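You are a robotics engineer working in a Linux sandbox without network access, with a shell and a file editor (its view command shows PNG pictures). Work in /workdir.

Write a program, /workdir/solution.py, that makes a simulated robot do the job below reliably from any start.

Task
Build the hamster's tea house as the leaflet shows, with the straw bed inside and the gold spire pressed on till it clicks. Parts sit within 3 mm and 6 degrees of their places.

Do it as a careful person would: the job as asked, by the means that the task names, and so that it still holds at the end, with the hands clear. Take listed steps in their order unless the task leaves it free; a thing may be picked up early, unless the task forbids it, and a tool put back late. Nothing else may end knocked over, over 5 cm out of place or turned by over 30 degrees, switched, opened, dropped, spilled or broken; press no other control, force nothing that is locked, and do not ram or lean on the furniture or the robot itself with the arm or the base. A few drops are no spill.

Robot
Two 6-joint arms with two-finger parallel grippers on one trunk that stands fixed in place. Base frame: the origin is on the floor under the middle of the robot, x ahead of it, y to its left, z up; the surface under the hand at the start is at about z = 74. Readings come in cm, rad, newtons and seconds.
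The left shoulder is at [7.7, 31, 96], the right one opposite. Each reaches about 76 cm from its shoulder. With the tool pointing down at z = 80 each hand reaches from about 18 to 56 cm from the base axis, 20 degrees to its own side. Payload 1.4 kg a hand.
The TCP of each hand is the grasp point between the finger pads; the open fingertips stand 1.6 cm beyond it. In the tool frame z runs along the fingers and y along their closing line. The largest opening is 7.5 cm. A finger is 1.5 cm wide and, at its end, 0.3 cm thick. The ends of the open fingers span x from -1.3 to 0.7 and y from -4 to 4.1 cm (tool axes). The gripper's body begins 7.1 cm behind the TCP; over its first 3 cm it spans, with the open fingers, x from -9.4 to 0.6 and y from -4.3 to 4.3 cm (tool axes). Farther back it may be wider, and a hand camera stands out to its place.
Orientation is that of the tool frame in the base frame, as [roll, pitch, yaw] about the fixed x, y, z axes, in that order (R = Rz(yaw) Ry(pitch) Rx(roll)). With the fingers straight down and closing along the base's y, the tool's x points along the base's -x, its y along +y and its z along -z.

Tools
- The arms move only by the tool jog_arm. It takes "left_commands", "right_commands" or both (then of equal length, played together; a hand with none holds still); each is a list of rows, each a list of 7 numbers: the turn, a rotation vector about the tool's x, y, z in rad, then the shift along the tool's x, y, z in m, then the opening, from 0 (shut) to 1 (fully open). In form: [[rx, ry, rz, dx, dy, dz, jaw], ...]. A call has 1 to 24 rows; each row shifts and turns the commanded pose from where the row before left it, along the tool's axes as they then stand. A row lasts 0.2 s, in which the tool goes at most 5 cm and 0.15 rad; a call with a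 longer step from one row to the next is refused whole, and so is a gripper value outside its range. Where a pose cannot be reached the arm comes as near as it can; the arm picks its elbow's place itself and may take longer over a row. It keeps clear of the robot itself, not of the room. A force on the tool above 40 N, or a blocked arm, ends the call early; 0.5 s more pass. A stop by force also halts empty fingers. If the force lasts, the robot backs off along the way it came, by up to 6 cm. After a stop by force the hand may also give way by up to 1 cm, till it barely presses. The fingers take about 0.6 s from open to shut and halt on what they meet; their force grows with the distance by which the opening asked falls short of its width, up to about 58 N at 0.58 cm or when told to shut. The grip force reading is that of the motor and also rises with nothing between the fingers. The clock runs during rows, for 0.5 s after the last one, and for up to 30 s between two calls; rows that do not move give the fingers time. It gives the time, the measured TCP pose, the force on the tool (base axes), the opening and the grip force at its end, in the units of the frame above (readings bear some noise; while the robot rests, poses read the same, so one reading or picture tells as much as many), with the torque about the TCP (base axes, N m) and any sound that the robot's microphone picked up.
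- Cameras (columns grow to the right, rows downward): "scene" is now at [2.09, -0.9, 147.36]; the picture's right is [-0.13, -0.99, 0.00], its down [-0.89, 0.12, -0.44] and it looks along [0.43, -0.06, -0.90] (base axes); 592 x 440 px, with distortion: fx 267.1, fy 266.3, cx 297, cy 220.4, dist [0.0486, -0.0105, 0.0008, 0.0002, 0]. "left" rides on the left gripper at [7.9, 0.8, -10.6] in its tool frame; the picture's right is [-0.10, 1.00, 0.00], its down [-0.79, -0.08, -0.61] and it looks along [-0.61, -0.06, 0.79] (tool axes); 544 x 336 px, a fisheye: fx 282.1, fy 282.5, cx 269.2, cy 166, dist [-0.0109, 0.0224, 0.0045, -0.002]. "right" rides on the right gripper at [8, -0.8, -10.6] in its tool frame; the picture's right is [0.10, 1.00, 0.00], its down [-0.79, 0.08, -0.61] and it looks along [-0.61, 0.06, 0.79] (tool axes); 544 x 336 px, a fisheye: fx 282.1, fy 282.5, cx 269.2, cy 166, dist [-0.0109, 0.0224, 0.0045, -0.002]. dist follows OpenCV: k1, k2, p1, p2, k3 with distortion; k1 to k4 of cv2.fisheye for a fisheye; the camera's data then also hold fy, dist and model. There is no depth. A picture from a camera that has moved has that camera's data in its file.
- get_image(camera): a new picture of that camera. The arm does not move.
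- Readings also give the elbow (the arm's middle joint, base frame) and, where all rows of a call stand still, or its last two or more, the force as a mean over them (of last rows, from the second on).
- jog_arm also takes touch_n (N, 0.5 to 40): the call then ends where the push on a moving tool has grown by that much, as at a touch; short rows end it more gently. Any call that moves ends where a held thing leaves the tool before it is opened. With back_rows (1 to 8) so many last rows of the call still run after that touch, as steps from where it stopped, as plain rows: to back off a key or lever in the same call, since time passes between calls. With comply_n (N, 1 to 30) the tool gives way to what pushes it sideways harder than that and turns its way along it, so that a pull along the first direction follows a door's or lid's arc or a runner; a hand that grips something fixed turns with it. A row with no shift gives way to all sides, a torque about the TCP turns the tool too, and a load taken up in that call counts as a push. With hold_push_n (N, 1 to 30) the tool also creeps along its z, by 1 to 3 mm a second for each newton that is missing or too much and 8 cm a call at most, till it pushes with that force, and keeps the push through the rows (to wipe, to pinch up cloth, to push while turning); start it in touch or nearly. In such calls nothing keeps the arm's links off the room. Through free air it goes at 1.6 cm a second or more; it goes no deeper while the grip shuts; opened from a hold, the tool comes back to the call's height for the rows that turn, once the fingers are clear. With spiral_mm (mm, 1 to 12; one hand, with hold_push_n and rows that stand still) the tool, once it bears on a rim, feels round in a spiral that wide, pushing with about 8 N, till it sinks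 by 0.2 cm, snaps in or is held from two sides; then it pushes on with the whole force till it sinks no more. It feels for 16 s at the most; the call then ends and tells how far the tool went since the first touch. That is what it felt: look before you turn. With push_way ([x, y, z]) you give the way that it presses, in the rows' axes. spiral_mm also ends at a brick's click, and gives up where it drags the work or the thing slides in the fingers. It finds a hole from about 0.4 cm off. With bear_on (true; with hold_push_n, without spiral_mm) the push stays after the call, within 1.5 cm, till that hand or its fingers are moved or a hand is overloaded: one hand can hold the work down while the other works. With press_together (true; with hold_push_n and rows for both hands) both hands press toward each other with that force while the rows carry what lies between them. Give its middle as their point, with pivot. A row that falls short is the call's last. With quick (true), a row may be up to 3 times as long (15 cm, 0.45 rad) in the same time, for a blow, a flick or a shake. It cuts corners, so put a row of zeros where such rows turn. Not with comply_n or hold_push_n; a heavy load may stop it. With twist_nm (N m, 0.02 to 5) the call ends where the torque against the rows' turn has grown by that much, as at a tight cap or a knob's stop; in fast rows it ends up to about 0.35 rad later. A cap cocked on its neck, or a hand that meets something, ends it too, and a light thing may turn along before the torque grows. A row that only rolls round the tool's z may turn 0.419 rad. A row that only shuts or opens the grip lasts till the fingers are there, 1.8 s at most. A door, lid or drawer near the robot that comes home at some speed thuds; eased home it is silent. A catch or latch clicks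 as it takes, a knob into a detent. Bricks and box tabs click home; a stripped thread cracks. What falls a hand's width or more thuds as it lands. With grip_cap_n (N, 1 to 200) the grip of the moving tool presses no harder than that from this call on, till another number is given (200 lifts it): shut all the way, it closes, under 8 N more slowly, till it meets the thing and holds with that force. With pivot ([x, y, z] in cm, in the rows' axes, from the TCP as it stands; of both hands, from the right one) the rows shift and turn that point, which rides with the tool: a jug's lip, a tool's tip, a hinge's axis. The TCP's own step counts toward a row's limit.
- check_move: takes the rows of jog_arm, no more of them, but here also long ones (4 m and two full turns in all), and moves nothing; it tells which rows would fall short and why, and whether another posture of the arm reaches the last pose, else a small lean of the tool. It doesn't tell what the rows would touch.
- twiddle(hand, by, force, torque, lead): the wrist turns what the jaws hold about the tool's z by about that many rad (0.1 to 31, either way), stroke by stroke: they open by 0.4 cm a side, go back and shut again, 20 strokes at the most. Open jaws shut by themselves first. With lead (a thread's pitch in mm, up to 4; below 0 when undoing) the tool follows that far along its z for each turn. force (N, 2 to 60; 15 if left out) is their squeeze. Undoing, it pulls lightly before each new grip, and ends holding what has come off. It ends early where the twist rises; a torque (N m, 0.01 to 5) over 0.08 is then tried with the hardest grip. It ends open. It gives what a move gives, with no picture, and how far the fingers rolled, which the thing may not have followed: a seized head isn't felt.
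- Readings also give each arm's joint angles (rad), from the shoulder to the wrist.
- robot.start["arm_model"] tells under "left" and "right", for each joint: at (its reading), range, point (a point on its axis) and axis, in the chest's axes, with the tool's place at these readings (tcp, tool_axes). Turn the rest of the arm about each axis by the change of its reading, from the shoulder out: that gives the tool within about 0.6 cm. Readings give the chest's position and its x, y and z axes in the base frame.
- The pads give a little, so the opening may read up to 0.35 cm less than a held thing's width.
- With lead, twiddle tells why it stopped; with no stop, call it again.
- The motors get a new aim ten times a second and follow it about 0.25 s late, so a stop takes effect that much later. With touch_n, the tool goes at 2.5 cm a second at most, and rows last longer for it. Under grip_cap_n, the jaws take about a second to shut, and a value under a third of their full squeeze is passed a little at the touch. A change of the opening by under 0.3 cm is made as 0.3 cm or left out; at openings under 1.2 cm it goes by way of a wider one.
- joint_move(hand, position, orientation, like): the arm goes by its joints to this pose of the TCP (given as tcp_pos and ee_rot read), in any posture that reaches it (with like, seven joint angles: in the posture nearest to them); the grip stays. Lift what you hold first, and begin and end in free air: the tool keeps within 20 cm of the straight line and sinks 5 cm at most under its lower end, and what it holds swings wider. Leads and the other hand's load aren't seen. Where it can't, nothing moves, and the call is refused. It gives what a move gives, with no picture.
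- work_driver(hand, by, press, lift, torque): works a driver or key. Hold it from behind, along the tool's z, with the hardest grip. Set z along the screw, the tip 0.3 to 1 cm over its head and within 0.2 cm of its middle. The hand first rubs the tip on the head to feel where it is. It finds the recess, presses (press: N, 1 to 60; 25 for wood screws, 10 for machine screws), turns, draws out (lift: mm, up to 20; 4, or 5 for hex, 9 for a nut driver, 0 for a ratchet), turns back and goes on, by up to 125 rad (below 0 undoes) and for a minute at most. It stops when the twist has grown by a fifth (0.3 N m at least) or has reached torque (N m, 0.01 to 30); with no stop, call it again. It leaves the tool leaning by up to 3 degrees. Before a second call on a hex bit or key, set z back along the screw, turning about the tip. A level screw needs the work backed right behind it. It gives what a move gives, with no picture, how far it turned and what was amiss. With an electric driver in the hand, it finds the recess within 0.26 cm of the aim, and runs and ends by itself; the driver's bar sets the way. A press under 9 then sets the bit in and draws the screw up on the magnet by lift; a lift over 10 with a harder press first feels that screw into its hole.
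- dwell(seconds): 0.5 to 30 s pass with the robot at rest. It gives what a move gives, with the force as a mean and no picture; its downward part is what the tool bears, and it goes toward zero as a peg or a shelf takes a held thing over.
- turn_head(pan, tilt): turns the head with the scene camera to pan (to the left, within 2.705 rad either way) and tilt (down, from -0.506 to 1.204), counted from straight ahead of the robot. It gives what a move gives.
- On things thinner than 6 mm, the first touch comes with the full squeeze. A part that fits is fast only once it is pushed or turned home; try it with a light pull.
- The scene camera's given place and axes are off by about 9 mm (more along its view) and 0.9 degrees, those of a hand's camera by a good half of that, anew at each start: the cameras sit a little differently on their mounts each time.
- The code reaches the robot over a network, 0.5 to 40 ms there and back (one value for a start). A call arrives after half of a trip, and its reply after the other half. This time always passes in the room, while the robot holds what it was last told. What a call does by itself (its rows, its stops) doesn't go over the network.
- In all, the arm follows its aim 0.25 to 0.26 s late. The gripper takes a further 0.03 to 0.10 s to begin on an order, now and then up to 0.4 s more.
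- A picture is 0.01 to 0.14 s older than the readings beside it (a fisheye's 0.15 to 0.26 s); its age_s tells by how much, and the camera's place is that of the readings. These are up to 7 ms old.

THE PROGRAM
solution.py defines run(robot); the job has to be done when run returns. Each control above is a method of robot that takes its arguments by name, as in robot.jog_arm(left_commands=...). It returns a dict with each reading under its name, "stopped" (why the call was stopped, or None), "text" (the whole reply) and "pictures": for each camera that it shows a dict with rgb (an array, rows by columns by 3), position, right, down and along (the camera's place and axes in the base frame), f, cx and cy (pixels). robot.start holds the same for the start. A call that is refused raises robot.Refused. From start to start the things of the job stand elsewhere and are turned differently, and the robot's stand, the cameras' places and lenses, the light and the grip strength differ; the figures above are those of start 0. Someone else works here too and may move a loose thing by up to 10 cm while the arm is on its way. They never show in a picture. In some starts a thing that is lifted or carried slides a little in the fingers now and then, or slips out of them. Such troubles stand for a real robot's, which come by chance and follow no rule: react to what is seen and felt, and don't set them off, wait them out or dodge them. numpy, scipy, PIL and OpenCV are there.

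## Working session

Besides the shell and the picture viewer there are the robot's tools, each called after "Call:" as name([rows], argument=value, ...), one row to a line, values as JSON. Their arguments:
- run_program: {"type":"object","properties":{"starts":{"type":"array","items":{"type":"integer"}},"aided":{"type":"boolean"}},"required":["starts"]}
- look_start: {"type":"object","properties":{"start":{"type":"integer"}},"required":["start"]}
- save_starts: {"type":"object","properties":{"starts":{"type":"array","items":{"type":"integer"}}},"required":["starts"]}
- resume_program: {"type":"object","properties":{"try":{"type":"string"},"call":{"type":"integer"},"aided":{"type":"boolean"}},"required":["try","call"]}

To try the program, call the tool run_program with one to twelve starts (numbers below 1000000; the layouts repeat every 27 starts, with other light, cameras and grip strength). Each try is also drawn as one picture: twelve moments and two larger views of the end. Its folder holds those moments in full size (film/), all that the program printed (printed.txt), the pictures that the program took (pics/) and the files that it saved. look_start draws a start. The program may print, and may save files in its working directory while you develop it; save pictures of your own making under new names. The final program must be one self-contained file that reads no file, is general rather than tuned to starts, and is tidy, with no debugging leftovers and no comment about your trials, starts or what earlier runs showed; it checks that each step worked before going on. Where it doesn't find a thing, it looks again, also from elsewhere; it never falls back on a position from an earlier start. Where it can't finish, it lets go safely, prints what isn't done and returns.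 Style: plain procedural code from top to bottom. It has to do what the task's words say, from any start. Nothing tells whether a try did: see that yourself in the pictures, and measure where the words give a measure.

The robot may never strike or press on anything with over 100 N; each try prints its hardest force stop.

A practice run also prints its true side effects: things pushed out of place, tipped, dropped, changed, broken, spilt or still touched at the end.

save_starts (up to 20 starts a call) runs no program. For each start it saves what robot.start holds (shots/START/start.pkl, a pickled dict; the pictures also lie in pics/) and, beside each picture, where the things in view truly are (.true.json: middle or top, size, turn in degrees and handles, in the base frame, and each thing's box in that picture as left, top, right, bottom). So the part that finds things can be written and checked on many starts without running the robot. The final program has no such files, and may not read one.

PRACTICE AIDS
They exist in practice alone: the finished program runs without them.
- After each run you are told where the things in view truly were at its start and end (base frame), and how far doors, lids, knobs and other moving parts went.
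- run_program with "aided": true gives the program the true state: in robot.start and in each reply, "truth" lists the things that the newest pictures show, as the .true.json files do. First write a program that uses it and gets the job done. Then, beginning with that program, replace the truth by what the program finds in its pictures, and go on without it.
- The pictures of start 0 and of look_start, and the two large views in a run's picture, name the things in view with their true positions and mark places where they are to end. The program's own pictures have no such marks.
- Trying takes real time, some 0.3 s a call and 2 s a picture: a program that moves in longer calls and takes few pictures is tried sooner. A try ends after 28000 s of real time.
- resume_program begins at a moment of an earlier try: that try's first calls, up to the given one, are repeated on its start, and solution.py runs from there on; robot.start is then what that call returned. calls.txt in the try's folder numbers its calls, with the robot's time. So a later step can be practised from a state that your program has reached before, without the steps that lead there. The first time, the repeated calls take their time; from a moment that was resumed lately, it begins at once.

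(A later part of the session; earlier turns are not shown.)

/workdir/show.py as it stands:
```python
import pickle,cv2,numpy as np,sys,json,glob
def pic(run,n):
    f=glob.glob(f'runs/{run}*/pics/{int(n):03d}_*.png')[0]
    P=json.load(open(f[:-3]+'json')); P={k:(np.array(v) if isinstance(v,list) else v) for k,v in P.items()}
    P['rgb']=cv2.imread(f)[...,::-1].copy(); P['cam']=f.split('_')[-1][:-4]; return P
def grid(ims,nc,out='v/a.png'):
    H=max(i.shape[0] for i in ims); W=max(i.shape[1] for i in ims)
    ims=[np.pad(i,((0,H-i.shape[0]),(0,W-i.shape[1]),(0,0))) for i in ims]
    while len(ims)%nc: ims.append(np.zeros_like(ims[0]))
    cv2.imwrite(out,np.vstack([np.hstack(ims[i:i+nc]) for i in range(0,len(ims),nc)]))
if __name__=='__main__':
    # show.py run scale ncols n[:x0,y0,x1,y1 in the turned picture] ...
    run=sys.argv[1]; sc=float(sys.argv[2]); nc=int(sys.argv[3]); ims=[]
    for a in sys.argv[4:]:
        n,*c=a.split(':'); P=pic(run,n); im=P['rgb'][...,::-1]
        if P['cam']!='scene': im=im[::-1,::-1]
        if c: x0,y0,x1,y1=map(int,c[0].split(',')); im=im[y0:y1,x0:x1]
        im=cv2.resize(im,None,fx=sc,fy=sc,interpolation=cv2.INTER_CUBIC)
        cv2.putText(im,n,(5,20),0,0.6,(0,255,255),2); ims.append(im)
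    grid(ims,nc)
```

```bash
cd /workdir; ls runs | tail -30; cat lg.sh; cat ov.py; ./lg.sh 017_start34 296 400 "  miss\|widen\|follow" 170
```

```text
008_start0
009_start0
009_start1
009_start3
010_start0
011_start0
012_start0
013_start3
013_start5
014_start0
014_start1
014_start5
015_start0
015_start1
016_start0
016_start1
016_start3
016_start4
017_start27
017_start28
017_start29
017_start30
017_start32
017_start34
017_start35
017_start36
017_start38
017_start39
017_start40
017_start45
#!/bin/bash
# lg.sh RUN from to [exclude pattern]
awk -F'[][]' -v a=$2 -v b=$3 '/^\[[0-9]+\]/{on=($2+0>=a && $2+0<=b)} on' runs/$1*/log.txt | grep -v "guess\|  camera\|${4:-  miss}" | sed 's/np.float64//g; s/array//g; s/  */ /g; s/\[ /[/g; s/ \]/]/g; s/[(),]//g' | cut -c1-${5:-170}
# ov.py RUN scale ncols name[:x0,y0,x1,y1] ...   (names are prefixes after o_; coordinates in the 2x overlay)
import sys,glob,cv2
from show import grid
run=sys.argv[1]; sc=float(sys.argv[2]); ims=[]
for a in sys.argv[4:]:
    n,*c=a.split(':'); num,*rest=n.split('_')
    d=run if '/' in run else glob.glob(f'runs/{run}*')[0]
    for f in sorted(glob.glob(f"{d}/o_{int(num):04d}_{'_'.join(rest)}*.jpg")):
        im=cv2.imread(f)
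        if c: x0,y0,x1,y1=map(int,c[0].split(',')); im=im[y0:y1,x0:x1]
        im=cv2.resize(im,None,fx=sc,fy=sc,interpolation=cv2.INTER_AREA if sc<1 else cv2.INTER_CUBIC)
        cv2.putText(im,f.split('o_')[-1][:-4],(5,20),0,0.6,(0,255,255),2); ims.append(im)
grid(ims,int(sys.argv[3]))
[297] look ['left' 0.73 [0.06 -0.06 0.17 -0.09 -0.26 -0.04] 'right' 0.79 [0.  -0.  -0.01 0.01 0.  -0.]]
[297] part post 0.68 [0.04 -0.02 -0. -0.31 -0.25 -0.69] t [-2.66 5.38 1.2] r [-0.3 -0.3 -0.7]
[297] placed 0.68 [-0.04 0.02 0. 0.31 0.25 0.69]
[297] ===== step 5 wall robot t 375.40 real 853.67 cpu 47.16
[297] plan left 0.51 open 2.56 lean 30.00 t [-8.2 22.33 6.5] r [-110.4 110.4 29.6] to t [1.5 -5.4 1.2] r [-0. -0. -90.] 7.2 0
[301] look ['left' 0.69 [0.01 -0.66 -0.14 -1.62 -0.28 0.59]]
[301] part wall 0.83 [0.01 0.01 -0. -0.06 -0.13 -0.05] t [-8.19 22.51 -0.] r [-0.1 -0.1 -0.]
[304] look ['left' 0.71 [-0.09 0.05 -0.15 0.02 0.31 0.05]]
[304] part wall 0.85 [-0.01 0.09 -0. 0.27 0. 0.16] t [-8.2 22.61 -0.] r [0.2 -0.1 0.1]
[309] grasp miss [0.06 -0.05 -0.03 -0.01 -0. 0.]
[310] gap 0.35 force 30.80
[313] watch t [-2.42 -23.32 17.18] r [-81.1 105.7 39.8]
[317] look ['left' 0.71 [-0.21 -0.3  -0.21 0.36 -0.25 -0.58] 'right' 0.67 [-0.15 0.14 -0.01 0.21 0.07 0.25]]
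[317] part wall 0.79 [0.16 0.02 0.08 -0.71 0.07 -0.26] t [0.99 -5.53 10.69] r [0.5 0. -89.5]
[317] line up 0 [0.59 0.07 -1.84 -0.65 -0.14 -0.47]
[328] look ['left' 0.74 [0.17 0.33 0.  0.11 -0.11 0.44] 'right' 0.67 [0.02 -0.08 0.05 -0.05 -0.05 -0.16]]
[328] part wall 0.74 [0.02 -0. -0.04 0.23 5.28 -0.17] t [1.14 -5.13 9.14] r [-4. 3.7 -89.4]
[328] line up 1 [0.44 -0.34 -0.29 -0.11 -5.31 -0.48]
[338] look ['left' 0.7 [-0.07 -0.19 0.  -0.09 -0.05 -0.35] 'right' 0.68 [0.1  -0.02 0.08 -0.  -0.14 -0.04]]
[338] part wall 0.77 [0.06 0. -0.09 -0.04 6.85 0.06] t [0.72 -5.62 8.95] r [-4.7 4.6 -90.2]
[338] line up 2 [0.86 0.15 -0.09 -0.31 -6.29 0.31]
[351] look ['left' 0.66 [0.03 -0.01 -0.02 -0.17 -0.05 -0.09] 'right' 0.72 [0.04 -0.02 0.06 0.06 -0.11 -0.16]]
[351] part wall 0.74 [0.06 -0. -0.05 0.05 4.26 -0.05] t [1.13 -5.55 8.95] r [-2.9 2.4 -89.9]
[351] line up 3 [0.46 0.07 -0.1 -0. -3.79 -0.01]
[358] look ['left' 0.72 [-0.04 0.1  -0.09 0.26 0.13 -0.11] 'right' 0.77 [0.01 0.01 -0.01 0.02 0.06 -0.]]
[358] part wall 0.74 [0.03 0. -0.05 0.01 5.06 -0.15] t [0.94 -5.3 8.78] r [-3.3 4. -89.8]
[358] line up 4 [0.64 -0.18 0.07 -0.84 -5.04 -0.13]
[362] look ['left' 0.64 [0.02 -0.08 0.22 -0.27 -0.2  -0.1] 'right' 0.68 [-0.01 0.  0.  0.01 -0.02 -0.02]]
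[362] part wall 0.73 [-0.06 -0. -0.04 -0.06 2.4 0.18] t [1.33 -5.59 9.27] r [-1.9 0.7 -89.8]
[362] line up 5 [0.25 0.11 -0.42 0.38 -2.05 -0.15]
[370] look ['left' 0.7 [0.07 0.01 0.09 -0.03 -0.23 0.1] 'right' 0.74 [0.01 -0.  0.02 -0.01 -0.03 0.01]]
[370] part wall 0.59 [0.1 -0.01 -0.04 0.33 5.15 -0.76] t [1.06 -5.54 9.02] r [-5.2 2.6 -89.8]
[370] lower 7.82 [0.44 0.14 -7.82 1.64 -4.93 -0.17] F [0.5 -0.5 0.6]
[371] lower 7.51 [0.63 -0.05 -7.51 1.23 -5.03 -0.3] F [-2.5 2.1 -0.8]
[372] lower 7.42 [0.65 -0.05 -7.42 1.03 -4.75 -0.29] F [-1.6 1.0 -2.0]
[373] lower 7.43 [0.61 0.04 -7.43 0.96 -4.19 -0.38] F [-0.3 0.9 -0.4]
[374] lower 7.47 [0.6 0.16 -7.47 0.97 -3.81 -0.21] F [0.8 -0.1 -0.5]
[375] lower 7.48 [0.44 0.12 -7.48 0.94 -3.3 -0.29] F [-0.1 0.0 -0.1]
[376] lower 7.86 [-0.12 0.29 -7.86 0.93 -1.66 -0.55] F [1.7 -1.7 0.1]
[377] lower 7.80 [-0.07 0.17 -7.8 -0.47 -1.05 -0.6] F [0.9 -2.1 1.9]
[378] lower 7.74 [-0.03 0.05 -7.74 -0.97 -0.85 -0.97] F [1.1 -0.6 0.9]
[382] look ['left' 0.54 [-0.04 0.05 -0.32 0.2  0.26 -0.11] 'right' 0.68 [-0.  -0.  0.01 -0.  0.  -0.02]]
[382] part wall 0.71 [0.06 0. -0.01 0. 2.1 0.11] t [1.28 -5.45 8.67] r [-1.4 3.3 -89.2]
[382] lowered 7.47 [0.22 0.05 -7.47 -1.18 -3. -0.75]
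[386] look ['left' 0.6 [0.08 -0.11 0.33 -0.3  -0.39 -0.] 'right' 0.77 [0.01 0.01 -0.  -0.01 0.01 -0.]]
[386] part wall 0.79 [-0.21 -0. 0.02 -0.44 6.79 0.68] t [0.64 -5.33 9.56] r [-6.1 9.7 -88.8]
[386] line up 0 [0.95 -0.15 -0.7 -2.69 -10.38 -0.9]
```

```bash
cd /workdir; for r in 36 32 29 38; do echo == $r; grep -n "=====\|TROUBLE\|lowered\|STOP" runs/017_start$r/log.txt | sed 's/^[0-9]*://; s/  */ /g; s/\[ /[/g' | cut -c1-120 | awk '/wall/||/TROUBLE/{on=1} /railing|roof/{on=0} on' | head -40; done
```

```text
== 36
[108] TROUBLE the bed does not lie still
[204] TROUBLE the bed does not lie still
[300] TROUBLE the bed does not lie still
[396] TROUBLE the bed does not lie still
[492] TROUBLE the bed does not lie still
[626] lowered 0.06 [-0.06 -0.04 -0.06 0.7 0.04 0.06]
[632] ===== step 1 post robot t 1341.30 real 1751.80 cpu 247.64
[687] lowered 0.02 [0.03 -0.02 -0.02 -0.22 -0.41 0.11]
[750] lowered 1.68 [-0.08 -0.12 -1.68 0.23 -0.24 -0.15]
[790] lowered 2.44 [-1.07 -0.41 -2.44 -0.36 0.83 -0.17]
[832] lowered 3.76 [-1.69 -0.66 -3.76 -0.23 1.51 -0.26]
[859] lowered 1.69 [0.03 0.07 -1.69 0.28 -1.01 0.07]
[886] lowered 1.56 [-0.1 -0.24 -1.56 0.81 -1.19 -0.16]
[933] lowered 2.72 [-0.13 0.01 -2.72 0.06 -1.06 0.01]
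[964] lowered 1.28 [-0.21 -0.21 -1.28 0.79 -0.03 0.12]
[996] lowered 0.02 [0.03 -0.02 -0.02 -0.17 -0.56 -0.06]
[1002] ===== step 2 post robot t 1713.80 real 2448.91 cpu 294.61
[1037] lowered 0.01 [0.03 -0.01 -0. 0.04 -0.59 0.1 ]
[1043] ===== step 3 post robot t 1771.90 real 2538.64 cpu 301.80
[1098] lowered -0.01 [0.04 -0.03 0.01 0.26 0.15 0.48]
[1104] ===== step 4 post robot t 1848.00 real 2682.10 cpu 310.02
[1155] lowered 0.03 [0.03 -0.01 -0.03 0.39 -0.68 0.03]
[1161] ===== step 5 wall robot t 1917.40 real 2815.35 cpu 319.25
[1212] lowered 7.34 [0.02 -0.27 -7.34 0.52 -0.76 -0.31]
[1240] lowered 8.14 [0.02 -0.13 -8.14 0.06 -1.02 -0.03]
[1263] lowered 7.83 [-0.06 -0.08 -7.83 0.7 -0.48 -0.08]
[1320] lowered 7.44 [-0.04 -0.19 -7.44 0.56 -1.31 -0.1 ]
[1354] lowered 7.96 [-0.26 -0.2 -7.96 -0.13 1.32 -0.05]
[1358] ===== end robot t 2116.70 real 3300.12 cpu 340.62
== 32
[338] ===== step 5 wall robot t 417.20 real 914.64 cpu 45.71
[396] lowered 0.06 [0.06 0.04 -0.06 -1.21 -0.85 0.35]
[402] ===== step 6 wall robot t 496.60 real 1114.83 cpu 51.29
[455] lowered 0.00 [0.16 -0.02 -0. -0.79 -1.18 0.49]
[461] ===== step 7 wall robot t 565.10 real 1285.67 cpu 56.72
[515] lowered 0.05 [0.05 0.04 -0.05 -0.42 -0.75 0.35]
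[521] ===== step 8 wall robot t 640.10 real 1477.02 cpu 63.38
[560] lowered 9.85 [-0.97 0.42 -9.85 0.32 1.04 -0.17]
[606] lowered 8.99 [-0.36 0.19 -8.99 0.4 -0.2 -0.05]
[638] lowered 7.93 [-0.32 -0.03 -7.93 -0.44 -0.13 0.07]
[676] lowered 8.29 [-0.11 0.15 -8.29 -0.76 -0.37 0.02]
[699] lowered 7.00 [0.03 -0.14 -7. -0.27 -0.3 -0.06]
[750] lowered 9.08 [-0.72 0.48 -9.08 0.54 0.97 -0.13]
[772] lowered 9.77 [-0.35 0.15 -9.77 -0.03 0.68 -0.08]
[827] lowered 8.26 [-0.16 -0.04 -8.26 -0.54 0.06 -0.03]
[831] TROUBLE the wall does not go in
[853] lowered 9.00 [-0.6 0.19 -9. 0.11 1.42 -0.03]
[876] lowered 8.50 [-0.36 0.16 -8.5 -0.19 0.36 0.03]
[904] lowered 8.71 [-0.43 0.07 -8.71 -0.13 -0.33 -0.1 ]
[971] lowered 11.67 [-3.84 2.37 -11.67 4.05 7.23 -0.01]
[1040] lowered 9.12 [-0.67 0.29 -9.12 -0.3 1.02 0.14]
[1119] lowered 10.71 [-0.48 0.33 -10.71 1.41 1.5 0.01]
[1147] lowered 10.05 [-0.1 0.08 -10.05 0.68 1.08 0.1 ]
[1243] lowered 0.37 [-1.14 0.59 -0.37 1.42 1.83 0.31]
[1253] TROUBLE the wall has not stayed in its place
[1307] ===== end robot t 1419.90 real 3301.63 cpu 158.53
== 29
[323] ===== step 5 wall robot t 417.60 real 877.94 cpu 46.53
[395] lowered 0.07 [-0.09 0.05 -0.07 -0.84 -0.48 0.29]
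[401] ===== step 6 wall robot t 510.80 real 1118.74 cpu 52.92
[457] lowered 0.08 [0. 0.02 -0.08 0.15 -0.65 0.15]
[463] ===== step 7 wall robot t 583.80 real 1307.34 cpu 61.79
[566] lowered 0.26 [-0.01 0.04 -0.26 -2.98 -0.23 -0.65]
[572] ===== step 8 wall robot t 707.80 real 1677.46 cpu 72.78
[634] lowered 1.33 [-0.12 -0.11 -1.33 -0.42 0.11 -0.41]
[669] lowered 1.33 [-0.11 -0.08 -1.33 -0.99 0.33 0.09]
[700] lowered 1.34 [-0.21 -0.17 -1.34 -0.5 0.96 -0.02]
[739] lowered 1.36 [0.02 -0.04 -1.36 0.18 0.85 -0.42]
[790] lowered 1.34 [-0.06 -0.12 -1.34 -0.39 0.78 -0.34]
[832] lowered 1.27 [-0.07 0.04 -1.27 -1.38 1.13 -0.25]
[860] lowered 1.31 [0.2 -0.04 -1.31 -0.46 -0.64 0.31]
[897] lowered 1.29 [-0.19 0.02 -1.29 -0.69 0.49 0.26]
[901] TROUBLE the wall does not go in
[934] lowered 1.06 [0.04 0.11 -1.06 0.76 -0.15 -0.06]
[962] lowered 1.09 [0.07 0.1 -1.09 0.22 0.37 0.07]
[985] lowered 1.09 [-0.01 0.07 -1.09 0.39 -0.53 -0.17]
[1020] lowered 1.11 [0.27 0.16 -1.11 0.27 -0.21 0.07]
[1040] lowered 1.11 [0.05 0.01 -1.11 0.13 -0.25 0.05]
[1071] lowered 0.05 [0.13 0.22 -0.05 0.75 -0.61 -0.02]
[1126] lowered -0.23 [-0. 0.07 0.23 -0.85 -1.19 0.75]
== 38
[441] ===== step 5 wall robot t 544.20 real 1194.42 cpu 65.70
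[518] lowered -0.04 [-0.01 0.04 0.04 0.26 0.05 0.18]
[524] ===== step 6 wall robot t 642.90 real 1437.50 cpu 77.09
[581] lowered 0.44 [-0. -0.03 -0.44 -0.07 -0.54 -0.01]
[587] ===== step 7 wall robot t 724.80 real 1677.07 cpu 86.19
[657] lowered 0.20 [-0.03 0.34 -0.2 0.51 -0.43 0.13]
[663] ===== step 8 wall robot t 814.90 real 1962.48 cpu 93.19
[711] lowered 6.71 [-0.08 -0.04 -6.71 0.22 -0.15 -0.04]
[782] lowered 9.51 [-0.24 0.03 -9.51 0.88 -0.15 0.61]
[833] lowered -0.09 [-0.1 -0.07 0.09 -0.9 -0.93 0.52]
```

```bash
cd /workdir; ./lg.sh 017_start36 687 835 "widen\|look \[" 150
```

```text
[687] part post 0.68 [0. -0. -0.03 0.02 -0.16 0.06] t [-2.73 5.42 1.22] r [0.2 0.4 -0.1]
[687] lowered 0.02 [0.03 -0.02 -0.02 -0.22 -0.41 0.11]
[690] left follow 6 dq [0. 23. 0. -9. -0. 0.] t [-2.9 5.4 9.55]
[693] part post 0.68 [-0.02 0.02 -0.01 -0.05 -0.14 -0.31] t [-2.72 5.42 1.19] r [-0. -0.1 -0.3]
[693] placed 0.68 [0.02 -0.02 0.01 0.05 0.14 0.31]
[693] plan right -0.38 open 4.00 lean 15.14 t [-2.75 5.42 6.64] r [0.4 164.9 -0.1] to t [5.7 -5.4 1.2] r [0. 0. 0.] 1.0 0
[695] left follow 22 dq [9. -19. 8. -3. -7. -4.] t [-20.1 53.56 22.65]
[696] right follow 18 dq [-0. -5. -1. 4. 1. 11.] t [-2.77 5.37 10.89]
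[699] part post 0.74 [0.03 -0. -0.01 0.07 -0.19 0.3] t [-2.69 5.42 1.18] r [0. -0.3 -0.]
[700] right follow 4 dq [1. -0. -3. 2. 1. 2.] t [-2.74 5.48 8.51]
[702] part post 0.69 [0.01 0. -0.01 0. 0.3 0.19] t [-2.68 5.42 1.17] r [0. -0. 0.2]
[702] miss [-0.2 2.4 -0.6 0.2 -0.1 0.2] step [0. 0. 0. -7. 17. 0.] push [0. 0. 0. 0. 0. 0.]
[703] miss [-0.7 1.2 -0.6 -0.1 -0.1 0.2] step [0. 0. 0. 0. 10. 0.] push [0. 0. 0. 0. 0. 0.]
[704] miss [-0.1 0.6 -0.5 -0.3 -0.2 0.2] step [0. 0. 0. 0. 0. 0.] push [0. 0. 0. 0. 0. 0.]
[705] right follow 3 dq [-2. -1. -10. 7. 1. -1.] t [-2.51 5.45 7.33]
[705] miss [-0.1 0.9 -7.1 0.2 -0.4 0.1] step [0. 16. 0. -2. 5. 0.] push [0. 0. 0. 0. 0. 0.]
[706] miss [-0.2 0.2 3.6 0.1 -0.4 0.1] step [0. -8. 0. 0. 0. 0.] push [0. 0. 0. 0. 0. 0.]
[707] miss [-0.4 -0.2 0.6 0.1 -0.5 0.1] step [0. 0. 0. 0. 0. 0.] push [0. 0. 0. 0. 0. 0.]
[707] grasp miss [-0.03 -0.01 0.06 0. -0.01 0.]
[708] gap 1.75 force 31.60
[709] right follow 7 dq [0. 10. -7. 8. -2. 1.] t [-2.66 5.15 10.12]
[710] right follow 10 dq [-1. 7. -5. 8. -5. -6.] t [5.7 -5.53 9.68]
[710] watch t [1.14 13.76 20.04] r [92.2 120.2 -27.4]
[711] left follow 18 dq [-4. 2. 1. 0. 8. 5.] t [1.05 13.7 19.87]
[715] part post 0.57 [0.09 -0. 0.29 0.38 1.83 -0.41] t [5.54 -5.42 3.98] r [-0.7 1.7 -0.3]
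[715] line up 0 [0.38 0.09 -1.33 0.88 -2.28 0.28]
[716] right follow 3 dq [2. 15. -13. 7. 3. 8.] t [5.85 -5.26 8.55]
[716] miss [0.6 -1. 0.5 0.1 -0.7 -0.3] step [0. 0. 0. 0. -5. 0.] push [0. 0. 0. 0. 0. 0.]
[717] miss [-0.1 1. 0.5 0.8 -0.5 -0.2] step [0. 0. 0. 0. 4. 0.] push [0. 0. 0. 0. 0. 0.]
[718] miss [-0.5 -0.7 -1. 0.4 -0.7 -0.3] step [0. 4. 0. 0. 0. 0.] push [0. 0. 0. 0. 0. 0.]
[719] miss [-1.1 -0.9 -0.4 0.5 -1.1 -0.3] step [0. -26. 51. -37. -4. -10.] push [0. 0. 0. 0. 0. 0.]
[720] right follow 3 dq [0. 9. -9. 3. 3. -1.] t [5.89 -5.28 8.46]
[720] miss [-0.7 -1.1 1. -0. 0. 0.] step [0. -4. 0. 3. -3. 0.] push [0. 0. 0. 0. 0. 0.]
[721] miss [0.2 0.2 0.8 0.4 -0.2 0.1] step [0. 0. 0. 0. 0. 0.] push [0. 0. 0. 0. 0. 0.]
[724] part post 0.53 [0.01 -0. 0.05 0.1 -0.3 -0.08] t [5.74 -5.37 2.56] r [-0.3 -0.6 -0.2]
[724] line up 1 [0.13 0.04 0.09 0.45 0.05 0.2]
[724] miss [1.1 0.3 0.3 0.3 0.1 0.1] step [0. 0. 0. -3. 0. 0.] push [0. 0. 0. 0. 0. 0.]
[724] miss [1.7 0.4 0.4 0.3 0.1 0.1] step [0. 0. 0. -3. 0. 0.] push [0. 0. 0. 0. 0. 0.]
[725] miss [0.9 0.1 0.4 0.3 0.2 0.1] step [0. 0. 0. 0. 0. 0.] push [0. 0. 0. 0. 0. 0.]
[728] part post 0.54 [0.06 0. 0.04 -0.04 -1. 0.01] t [6.15 -5.23 2.91] r [-0. -2.3 -0.3]
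[728] line up 2 [-0.3 -0.1 -0.26 0.23 1.7 0.26]
[728] miss [-2.3 -0.8 -0.9 0.2 0.9 0.1] step [0. 5. 0. 7. 0. 0.] push [0. 0. 0. 0. 0. 0.]
[728] miss [-3.5 -1.2 -1.3 0.3 1.1 0.1] step [-7. 5. 0. 7. 16. 8.] push [0. 0. 0. 0. 0. 0.]
[729] miss [2. 0.3 -2. -0. 0.4 0.2] step [0. 8. 0. -4. 0. 6.] push [0. 0. 0. 0. 0. 0.]
[730] miss [-1.1 -0.2 -1.4 0. 0.6 0.] step [0. 6. 0. 2. 0. 0.] push [0. 0. 0. 0. 0. 0.]
[731] miss [-3.2 -0.7 -2.9 0.1 0.4 0.] step [0. 12. 0. 6. 0. 0.] push [0. 0. 0. 0. 0. 0.]
[732] miss [-1. -0.2 -0.8 0.2 0. 0.] step [0. 0. 0. 0. 0. 0.] push [0. 0. 0. 0. 0. 0.]
[735] part post 0.55 [-0.01 0.01 0.05 0.05 -0.18 -0.01] t [6. -5.35 2.63] r [-0.1 -0.7 -0.]
[735] line up 3 [-0.13 0.02 0.02 0.29 0.12 0.01]
[735] miss [-1.5 0.2 0.1 0.2 0.1 0.] step [0. 0. 0. 4. 2. 0.] push [0. 0. 0. 0. 0. 0.]
[735] miss [-2.3 0.2 0.1 0.2 0.1 0.] step [0. 0. 0. 4. 2. 0.] push [0. 0. 0. 0. 0. 0.]
[736] miss [-2. -0.4 -1.2 0.2 -0.1 -0.] step [0. 5. 0. 4. 0. 0.] push [0. 0. 0. 0. 0. 0.]
[737] miss [0.7 0.3 -0.9 0.3 -0.3 -0.] step [0. 0. 0. 0. 0. 0.] push [0. 0. 0. 0. 0. 0.]
[740] part post 0.54 [-0.01 0. 0. 0. 0.11 -0.01] t [5.9 -5.3 2.82] r [-0. -0.3 0.1]
[740] line up 4 [-0.01 -0.03 -0.17 0.23 -0.32 -0.09]
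[740] miss [0.5 -0.2 -0.6 0.2 -0.3 -0.] step [0. 0. 0. 0. 0. 0.] push [0. 0. 0. 0. 0. 0.]
[740] lower 1.62 [-0.2 -0.1 -1.62 0.04 0.25 -0.09] F [-4.9 -1.7 -1.5]
[740] miss [-3.7 -2. -2.8 0. 0. -0.] step [0. 3. 0. 6. -2. 0.] push [0. 0. 0. 0. 0. 0.]
[741] lower 1.87 [-0.32 -0.08 -1.87 0.1 0.42 -0.06] F [-6.4 -3.3 -0.6]
[741] miss [-6.7 -1.7 -2.8 0.1 0.1 -0.] step [0. 3. 0. 9. 0. 0.] push [0. 0. 0. 0. 0. 0.]
[742] lower 1.91 [-0.17 -0.02 -1.91 0.23 0.15 -0.05] F [-3.9 -2.8 -1.3]
[742] miss [-3. -0.1 -2.8 0.1 -0. -0.] step [0. 3. 0. 4. 1. 0.] push [0. 0. 0. 0. 0. 0.]
[743] lower 1.73 [0.06 0.06 -1.73 0.43 -0.47 -0.05] F [-3.2 -1.5 -0.7]
[743] miss [2.8 1.8 -2.8 0.2 -0.3 -0.] step [0. 3. 0. -4. 1. 0.] push [0. 0. 0. 0. 0. 0.]
[744] lower 1.72 [-0.16 -0.07 -1.72 0.2 -0.13 -0.08] F [-4.2 -1.8 -1.3]
[744] miss [-2.8 -1.3 -2.8 0.1 -0.1 -0.] step [0. 3. 0. 4. -1. 0.] push [0. 0. 0. 0. 0. 0.]
[745] lower 1.70 [-0.01 0.04 -1.7 0.45 -0.44 -0.05] F [-5.3 -1.9 -1.3]
[745] miss [1.1 1.5 -2.8 0.3 -0.3 -0.] step [0. 3. 0. -2. 2. 0.] push [0. 0. 0. 0. 0. 0.]
[746] lower 1.71 [-0.27 -0.08 -1.71 0.19 0.02 -0.07] F [-3.2 -0.5 -1.9]
[746] miss [-5.4 -1.7 -2.8 0.1 -0.1 -0.] step [0. 3. 0. 8. 0. 0.] push [0. 0. 0. 0. 0. 0.]
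[750] part post 0.52 [0. 0. 0.01 0.03 -0.05 -0.03] t [5.78 -5.28 2.88] r [-0.2 0.2 0.2]
[750] lowered 1.68 [-0.08 -0.12 -1.68 0.23 -0.24 -0.15]
[751] right follow 1 dq [-0. 2. 9. -8. 1. 0.] t [5.85 -5.29 9.05]
[754] part post 0.53 [-0.02 0.01 0.01 0.14 0.11 -0.05] t [5.78 -5.28 2.91] r [-0.4 0.4 0.2]
[754] line up 0 [0.12 -0.06 -0.26 0.57 -0.97 -0.18]
[755] right follow 2 dq [0. 4. -2. -0. 3. 0.] t [5.88 -5.33 8.97]
[755] miss [1. -0.7 -0.8 -0.1 -0.5 -0.] step [0. 0. 0. 0. 0. 0.] push [0. 0. 0. 0. 0. 0.]
[758] part post 0.57 [0.01 0. 0.01 -0.01 0.12 0.02] t [5.84 -5.35 2.91] r [0.3 -0.4 0.]
[758] line up 1 [0.04 0.01 -0.26 -0.11 -0.22 -0.03]
[758] miss [1.4 0.4 -0.9 -0. -0.3 -0.] step [0. 5. 0. -4. 0. 0.] push [0. 0. 0. 0. 0. 0.]
[758] miss [2.2 0.6 -1.3 -0. -0.4 -0.] step [0. 5. 0. -4. 0. 0.] push [0. 0. 0. 0. 0. 0.]
[759] miss [2.2 0.5 0.1 -0. -0.4 -0.] step [0. 0. 0. -5. 0. 0.] push [0. 0. 0. 0. 0. 0.]
[760] miss [-0.5 -0.4 0. -0.1 -0.2 -0.] step [0. 0. 0. 0. 0. 0.] push [0. 0. 0. 0. 0. 0.]
[763] part post 0.56 [-0.01 0. 0.01 -0.02 -0.16 0.03] t [5.98 -5.3 2.56] r [0.3 -0.5 -0.]
[763] line up 2 [-0.1 -0.04 0.1 -0.11 -0.08 0.02]
[763] miss [-1.5 -0.6 0.3 -0.1 0. 0.] step [0. 0. 0. 5. 0. 0.] push [0. 0. 0. 0. 0. 0.]
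[763] miss [-2.2 -0.9 0.5 -0.1 0. 0.] step [0. 0. 0. 5. 0. 0.] push [0. 0. 0. 0. 0. 0.]
[764] miss [1.5 0.3 0.6 -0. -0.3 0.] step [0. 0. 0. -3. 0. 0.] push [0. 0. 0. 0. 0. 0.]
[765] miss [-0.1 -0.2 0.5 -0.1 -0.2 0.] step [0. 0. 0. 0. 0. 0.] push [0. 0. 0. 0. 0. 0.]
[768] part post 0.50 [0. -0. -0.01 0.01 -0.05 -0.01] t [5.73 -5.36 2.55] r [0.1 -0.1 0.]
[768] line up 3 [0.15 0.02 0.1 0.05 -0.48 -0.]
[768] miss [1.3 0. 0.3 0. -0.2 -0.] step [0. 0. 0. -4. 0. 0.] push [0. 0. 0. 0. 0. 0.]
[768] miss [1.9 0.1 0.5 0. -0.3 -0.] step [0. 0. 0. -4. -1. 0.] push [0. 0. 0. 0. 0. 0.]
[769] miss [-0.5 -0. 0.2 0. -0.1 0.] step [0. 0. 0. 0. 0. 0.] push [0. 0. 0. 0. 0. 0.]
[772] part post 0.51 [-0.01 0. -0. -0.01 -0.06 0.] t [5.94 -5.34 2.59] r [0.1 -0.5 -0.]
[772] line up 4 [-0.06 -0. 0.06 0.08 -0.07 0.02]
[772] miss [-0.9 -0.1 0.2 0. -0. 0.] step [0. 0. 0. 0. 0. 0.] push [0. 0. 0. 0. 0. 0.]
[772] lower 1.39 [-0.24 -0.06 -1.39 -0.11 0.51 0.02] F [-6.4 -1.2 -1.4]
[772] miss [-4.8 -1.2 -2.8 -0. 0.2 0.] step [0. 3. 0. 7. 0. 0.] push [0. 0. 0. 0. 0. 0.]
[773] lower 1.38 [-0.07 -0.01 -1.38 -0.01 0.19 0.02] F [-6.1 -1.4 -1.9]
[773] miss [-0.5 0.2 -2.8 0. 0. 0.] step [0. 3. 0. 0. 0. 0.] push [0. 0. 0. 0. 0. 0.]
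[774] lower 1.32 [-0.04 0. -1.32 0.05 0.01 0.04] F [-2.9 -1.3 -1.0]
[774] miss [0.4 0.5 -2.8 0.1 -0.1 0.] step [0. 3. 0. 0. 0. 0.] push [0. 0. 0. 0. 0. 0.]
[775] lower 1.32 [-0.04 0. -1.32 0.05 0.01 0.04] F [-2.6 -0.9 -0.1]
[775] miss [0.4 0.5 -2.8 0.1 -0.1 0.] step [0. 3. 0. 0. 0. 0.] push [0. 0. 0. 0. 0. 0.]
[776] lower 1.32 [-0.05 -0. -1.32 0.05 0.01 0.04] F [-2.2 -0.6 -1.3]
[776] miss [0.1 0.4 -2.8 0.1 -0.1 0.] step [0. 3. 0. 0. 0. 0.] push [0. 0. 0. 0. 0. 0.]
[777] lower 1.32 [-0.05 -0. -1.32 0.04 0.01 0.05] F [-3.0 -0.9 -1.2]
[777] miss [0.1 0.4 -2.8 0. -0.1 0.] step [0. 3. 0. 0. 0. 0.] push [0. 0. 0. 0. 0. 0.]
[778] lower 1.09 [0.03 0.04 -1.09 0.17 -0.24 0.06] F [-6.4 -2.3 -2.4]
[778] miss [2. 1.4 -2.8 0.1 -0.2 0.] step [0. 3. 0. -3. 1. 0.] push [0. 0. 0. 0. 0. 0.]
[779] lower 1.02 [-0.23 -0.09 -1.02 -0.01 -0.05 0.03] F [-5.4 -2.6 -0.7]
[779] miss [-4.3 -1.9 -2.8 0. -0.1 0.] step [0. 3. 0. 6. 0. 0.] push [0. 0. 0. 0. 0. 0.]
[780] lower 0.97 [-0.05 -0.03 -0.97 0.19 -0.67 0.04] F [-2.0 0.5 -1.6]
[780] miss [0.2 -0.4 -2.8 0.1 -0.4 0.] step [0. 3. 0. 0. 0. 0.] push [0. 0. 0. 0. 0. 0.]
[781] lower 1.33 [-0.36 -0.14 -1.33 0.03 -0.17 0.03] F [-6.1 -2.7 -0.7]
[781] miss [-7.7 -3. -2.8 0. -0.2 0.] step [0. 3. 0. 11. 0. 0.] push [0. 0. 0. 0. 0. 0.]
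[782] lower 1.46 [-0.19 -0.1 -1.46 0.12 -0.64 0.02] F [-6.2 -2.4 -1.7]
[782] miss [-3.4 -2.2 -2.8 0.1 -0.4 0.] step [0. 3. 0. 5. -2. 0.] push [0. 0. 0. 0. 0. 0.]
[783] lower 1.53 [-0.28 -0.07 -1.53 0.35 -0.83 0.06] F [-1.4 -0.2 -0.2]
[783] miss [-5.9 -1.3 -2.8 0.2 -0.5 0.] step [0. 3. 0. 8. 1. 0.] push [0. 0. 0. 0. 0. 0.]
[784] lower 1.72 [-0.25 -0.13 -1.72 0.25 -1.02 0.02] F [-7.4 -2.8 -2.0]
[784] miss [-5.1 -2.8 -2.8 0.2 -0.6 0.] step [0. -46. 92. -64. -2. 0.] push [0. 0. 0. 0. 0. 0.]
[785] lower 1.74 [-0.54 -0.22 -1.74 0.08 -0.5 0.01] F [-2.7 -0.6 -1.3]
[785] miss [-12.2 -5.1 -2.8 0.1 -0.3 0.] step [0. -46. 92. -54. -2. 0.] push [0. 0. 0. 0. 0. 0.]
[786] lower 1.74 [-0.72 -0.26 -1.74 0.02 -0.17 0.02] F [-6.0 -1.8 -1.1]
[786] miss [-16.7 -6. -2.8 0. -0.2 0.] step [0. -46. 92. -48. -1. 0.] push [0. 0. 0. 0. 0. 0.]
[790] part post 0.55 [0.02 -0. -0.02 -0.01 0.09 -0.05] t [6.77 -4.99 3.64] r [0.4 -0.8 0.2]
[790] lowered 2.44 [-1.07 -0.41 -2.44 -0.36 0.83 -0.17]
[791] right follow 1 dq [-0. -2. -4. 3. 0. 0.] t [6.84 -5.05 9.58]
[794] part post 0.55 [0.01 -0. -0.01 -0.1 -0.17 -0.12] t [6.76 -4.99 3.32] r [0.3 -0.8 0.3]
[794] line up 0 [-0.81 -0.31 -0.67 -0.14 0.26 -0.27]
[795] right follow 2 dq [0. 8. -6. 3. 1. -1.] t [6.01 -5.3 8.87]
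[795] miss [0.7 -0.3 -0.3 0.1 -0.5 0.] step [0. 0. 0. 0. 0. 0.] push [0. 0. 0. 0. 0. 0.]
[798] part post 0.53 [0.01 0. 0.04 -0.03 -0.13 -0.01] t [6.09 -5.17 3.01] r [0.4 -0.8 0.]
[798] line up 1 [-0.13 -0.12 -0.36 -0.2 0.22 -0.04]
[798] miss [0. -0.9 -1.2 -0. -0.1 -0.] step [0. 7. 0. 0. -3. 0.] push [0. 0. 0. 0. 0. 0.]
[798] miss [0. -1.3 -1.8 -0. -0.1 -0.] step [0. 7. 0. 0. -3. 0.] push [0. 0. 0. 0. 0. 0.]
[799] miss [-0.8 -0.7 0.2 0. -0.1 -0.] step [0. 0. 0. 0. 0. 0.] push [0. 0. 0. 0. 0. 0.]
[802] part post 0.55 [0.01 -0. 0.04 -0.01 0.17 0.01] t [5.83 -5.33 2.29] r [-0.1 0.2 -0.1]
[802] line up 2 [0.14 0.04 0.37 0.32 -0.77 0.05]
[802] miss [0.1 -0. 1.2 0.1 -0.2 0.] step [0. -8. 0. 0. 0. 0.] push [0. 0. 0. 0. 0. 0.]
[802] miss [0.1 -0.1 1.8 0.1 -0.3 0.] step [0. -8. 0. 0. 0. 0.] push [0. 0. 0. 0. 0. 0.]
[803] miss [-0.4 0.4 -0.2 0.2 -0.3 0.] step [0. 0. 0. 0. 0. 0.] push [0. 0. 0. 0. 0. 0.]
[806] part post 0.56 [0.01 0. 0. -0.02 -0.39 -0.] t [6.15 -5.17 2.99] r [0.1 -1. 0.]
[806] line up 3 [-0.19 -0.12 -0.34 0.05 0.4 -0.05]
[806] miss [-0.8 -0.9 -1.1 0.1 0. -0.] step [0. 7. 0. 3. -2. 0.] push [0. 0. 0. 0. 0. 0.]
[806] miss [-1.2 -1.3 -1.7 0.1 0. -0.] step [0. 7. 0. 3. -2. 0.] push [0. 0. 0. 0. 0. 0.]
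[807] miss [2.3 1.6 -0.7 0.4 -0.3 0.] step [0. 0. 0. -5. 2. 0.] push [0. 0. 0. 0. 0. 0.]
[808] miss [-0.8 0.1 -1. 0.3 -0.1 -0.] step [0. 0. 0. 0. 0. 0.] push [0. 0. 0. 0. 0. 0.]
[811] part post 0.53 [-0.01 0. 0.02 -0.04 0.09 0.01] t [6.18 -5.21 2.9] r [-0.1 -0.7 -0.]
[811] line up 4 [-0.22 -0.08 -0.25 0.3 0.07 0.01]
[811] miss [-1.4 -0.5 -0.8 0.3 -0.1 0.] step [0. 5. 0. 4. 0. 0.] push [0. 0. 0. 0. 0. 0.]
[811] miss [-2.1 -0.8 -1.2 0.3 -0.2 0.] step [0. 5. 0. 4. 0. 0.] push [0. 0. 0. 0. 0. 0.]
[812] miss [-2.4 -0.9 -1.2 0.3 -0.2 0.] step [0. 5. 0. 5. 0. 0.] push [0. 0. 0. 0. 0. 0.]
[813] miss [-2.2 -0.8 -1.4 0.3 -0.3 0.] step [0. 6. 0. 4. 0. 0.] push [0. 0. 0. 0. 0. 0.]
[814] miss [-2.6 -1. -0.2 0.4 -0.4 0.] step [0. 0. 0. 5. 0. 0.] push [0. 0. 0. 0. 0. 0.]
[815] miss [0.9 0.1 -0.6 0.5 -0.7 0.] step [0. 0. 0. 0. 0. 0.] push [0. 0. 0. 0. 0. 0.]
[818] part post 0.57 [-0. -0. 0.01 -0.01 0.2 -0.01] t [5.95 -5.26 2.76] r [-0.4 0.4 0.]
[818] line up 5 [0.03 -0.02 -0.11 0.59 -1.02 -0.03]
[818] miss [0.8 -0.1 -0.4 0.4 -0.8 -0.] step [0. 0. 0. 0. 0. 0.] push [0. 0. 0. 0. 0. 0.]
[818] lower 1.56 [-0.15 -0.09 -1.56 0.4 -0.44 -0.03] F [-6.2 -1.3 -1.3]
[818] miss [-2.5 -1.7 -2.8 0.2 -0.3 -0.] step [0. 3. 0. 4. -1. 0.] push [0. 0. 0. 0. 0. 0.]
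[819] lower 1.53 [-0.03 -0. -1.53 0.58 -0.67 -0.01] F [-6.8 -2.3 -0.9]
[819] miss [0.5 0.4 -2.8 0.3 -0.4 -0.] step [0. 3. 0. 0. 0. 0.] push [0. 0. 0. 0. 0. 0.]
[820] lower 1.56 [-0.06 -0.01 -1.56 0.59 -0.7 0.] F [-6.2 -2.0 -1.1]
[820] miss [-0.3 0.2 -2.8 0.3 -0.4 0.] step [0. 3. 0. 0. 0. 0.] push [0. 0. 0. 0. 0. 0.]
[821] lower 1.62 [-0.17 -0.03 -1.62 0.58 -0.53 0.01] F [-6.2 -2.2 -0.8]
[821] miss [-3.1 -0.3 -2.8 0.3 -0.3 0.] step [0. 3. 0. 4. 1. 0.] push [0. 0. 0. 0. 0. 0.]
[822] lower 1.33 [0.05 0.04 -1.33 0.78 -1.13 0.01] F [-3.5 -1.6 -1.7]
[822] miss [2.4 1.5 -2.8 0.4 -0.6 0.] step [0. 3. 0. -4. 1. 0.] push [0. 0. 0. 0. 0. 0.]
[823] lower 1.33 [-0.25 -0.08 -1.33 0.57 -0.66 0.03] F [-3.9 -1.6 -1.1]
[823] miss [-5. -1.5 -2.8 0.3 -0.4 0.] step [0. 3. 0. 7. 0. 0.] push [0. 0. 0. 0. 0. 0.]
[824] lower 1.50 [-0.23 -0.14 -1.5 0.47 -0.84 -0.] F [-7.7 -2.4 -1.3]
[824] miss [-4.5 -3. -2.8 0.3 -0.5 -0.] step [0. 3. 0. 7. -2. 0.] push [0. 0. 0. 0. 0. 0.]
[825] lower 1.54 [-0.24 -0.02 -1.54 0.8 -0.98 0.06] F [-6.0 -2.4 -1.4]
[825] miss [-4.6 -0.1 -2.8 0.4 -0.6 0.] step [0. 3. 0. 6. 2. 0.] push [0. 0. 0. 0. 0. 0.]
[826] lower 1.52 [-0.05 -0.02 -1.52 0.8 -1.46 0.02] F [-5.8 -2.7 -1.7]
[826] miss [0.1 -0.2 -2.8 0.4 -0.8 0.] step [0. -54. 106. -81. 0. 0.] push [0. 0. 0. 0. 0. 0.]
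[827] lower 1.97 [-0.52 -0.18 -1.97 0.51 -0.6 0.03] F [-8.3 -2.6 -0.4]
[827] miss [-11.9 -4.2 -2.8 0.3 -0.4 0.] step [0. -55. 109. -66. 0. 0.] push [0. 0. 0. 0. 0. 0.]
[828] lower 2.27 [-0.84 -0.29 -2.27 0.32 -0.05 -0.01] F [-9.5 -3.0 -2.3]
[828] miss [-19.9 -7. -2.8 0.2 -0.1 -0.] step [0. -57. 112. -57. 0. 0.] push [0. 0. 0. 0. 0. 0.]
[832] part post 0.58 [0. -0. 0. 0.08 0.15 -0.09] t [7.39 -4.74 4.96] r [0.2 -1.5 0.3]
[832] lowered 3.76 [-1.69 -0.66 -3.76 -0.23 1.51 -0.26]
[833] right follow 4 dq [0. -4. -9. 4. 0. 0.] t [7.49 -4.73 9.93]
```

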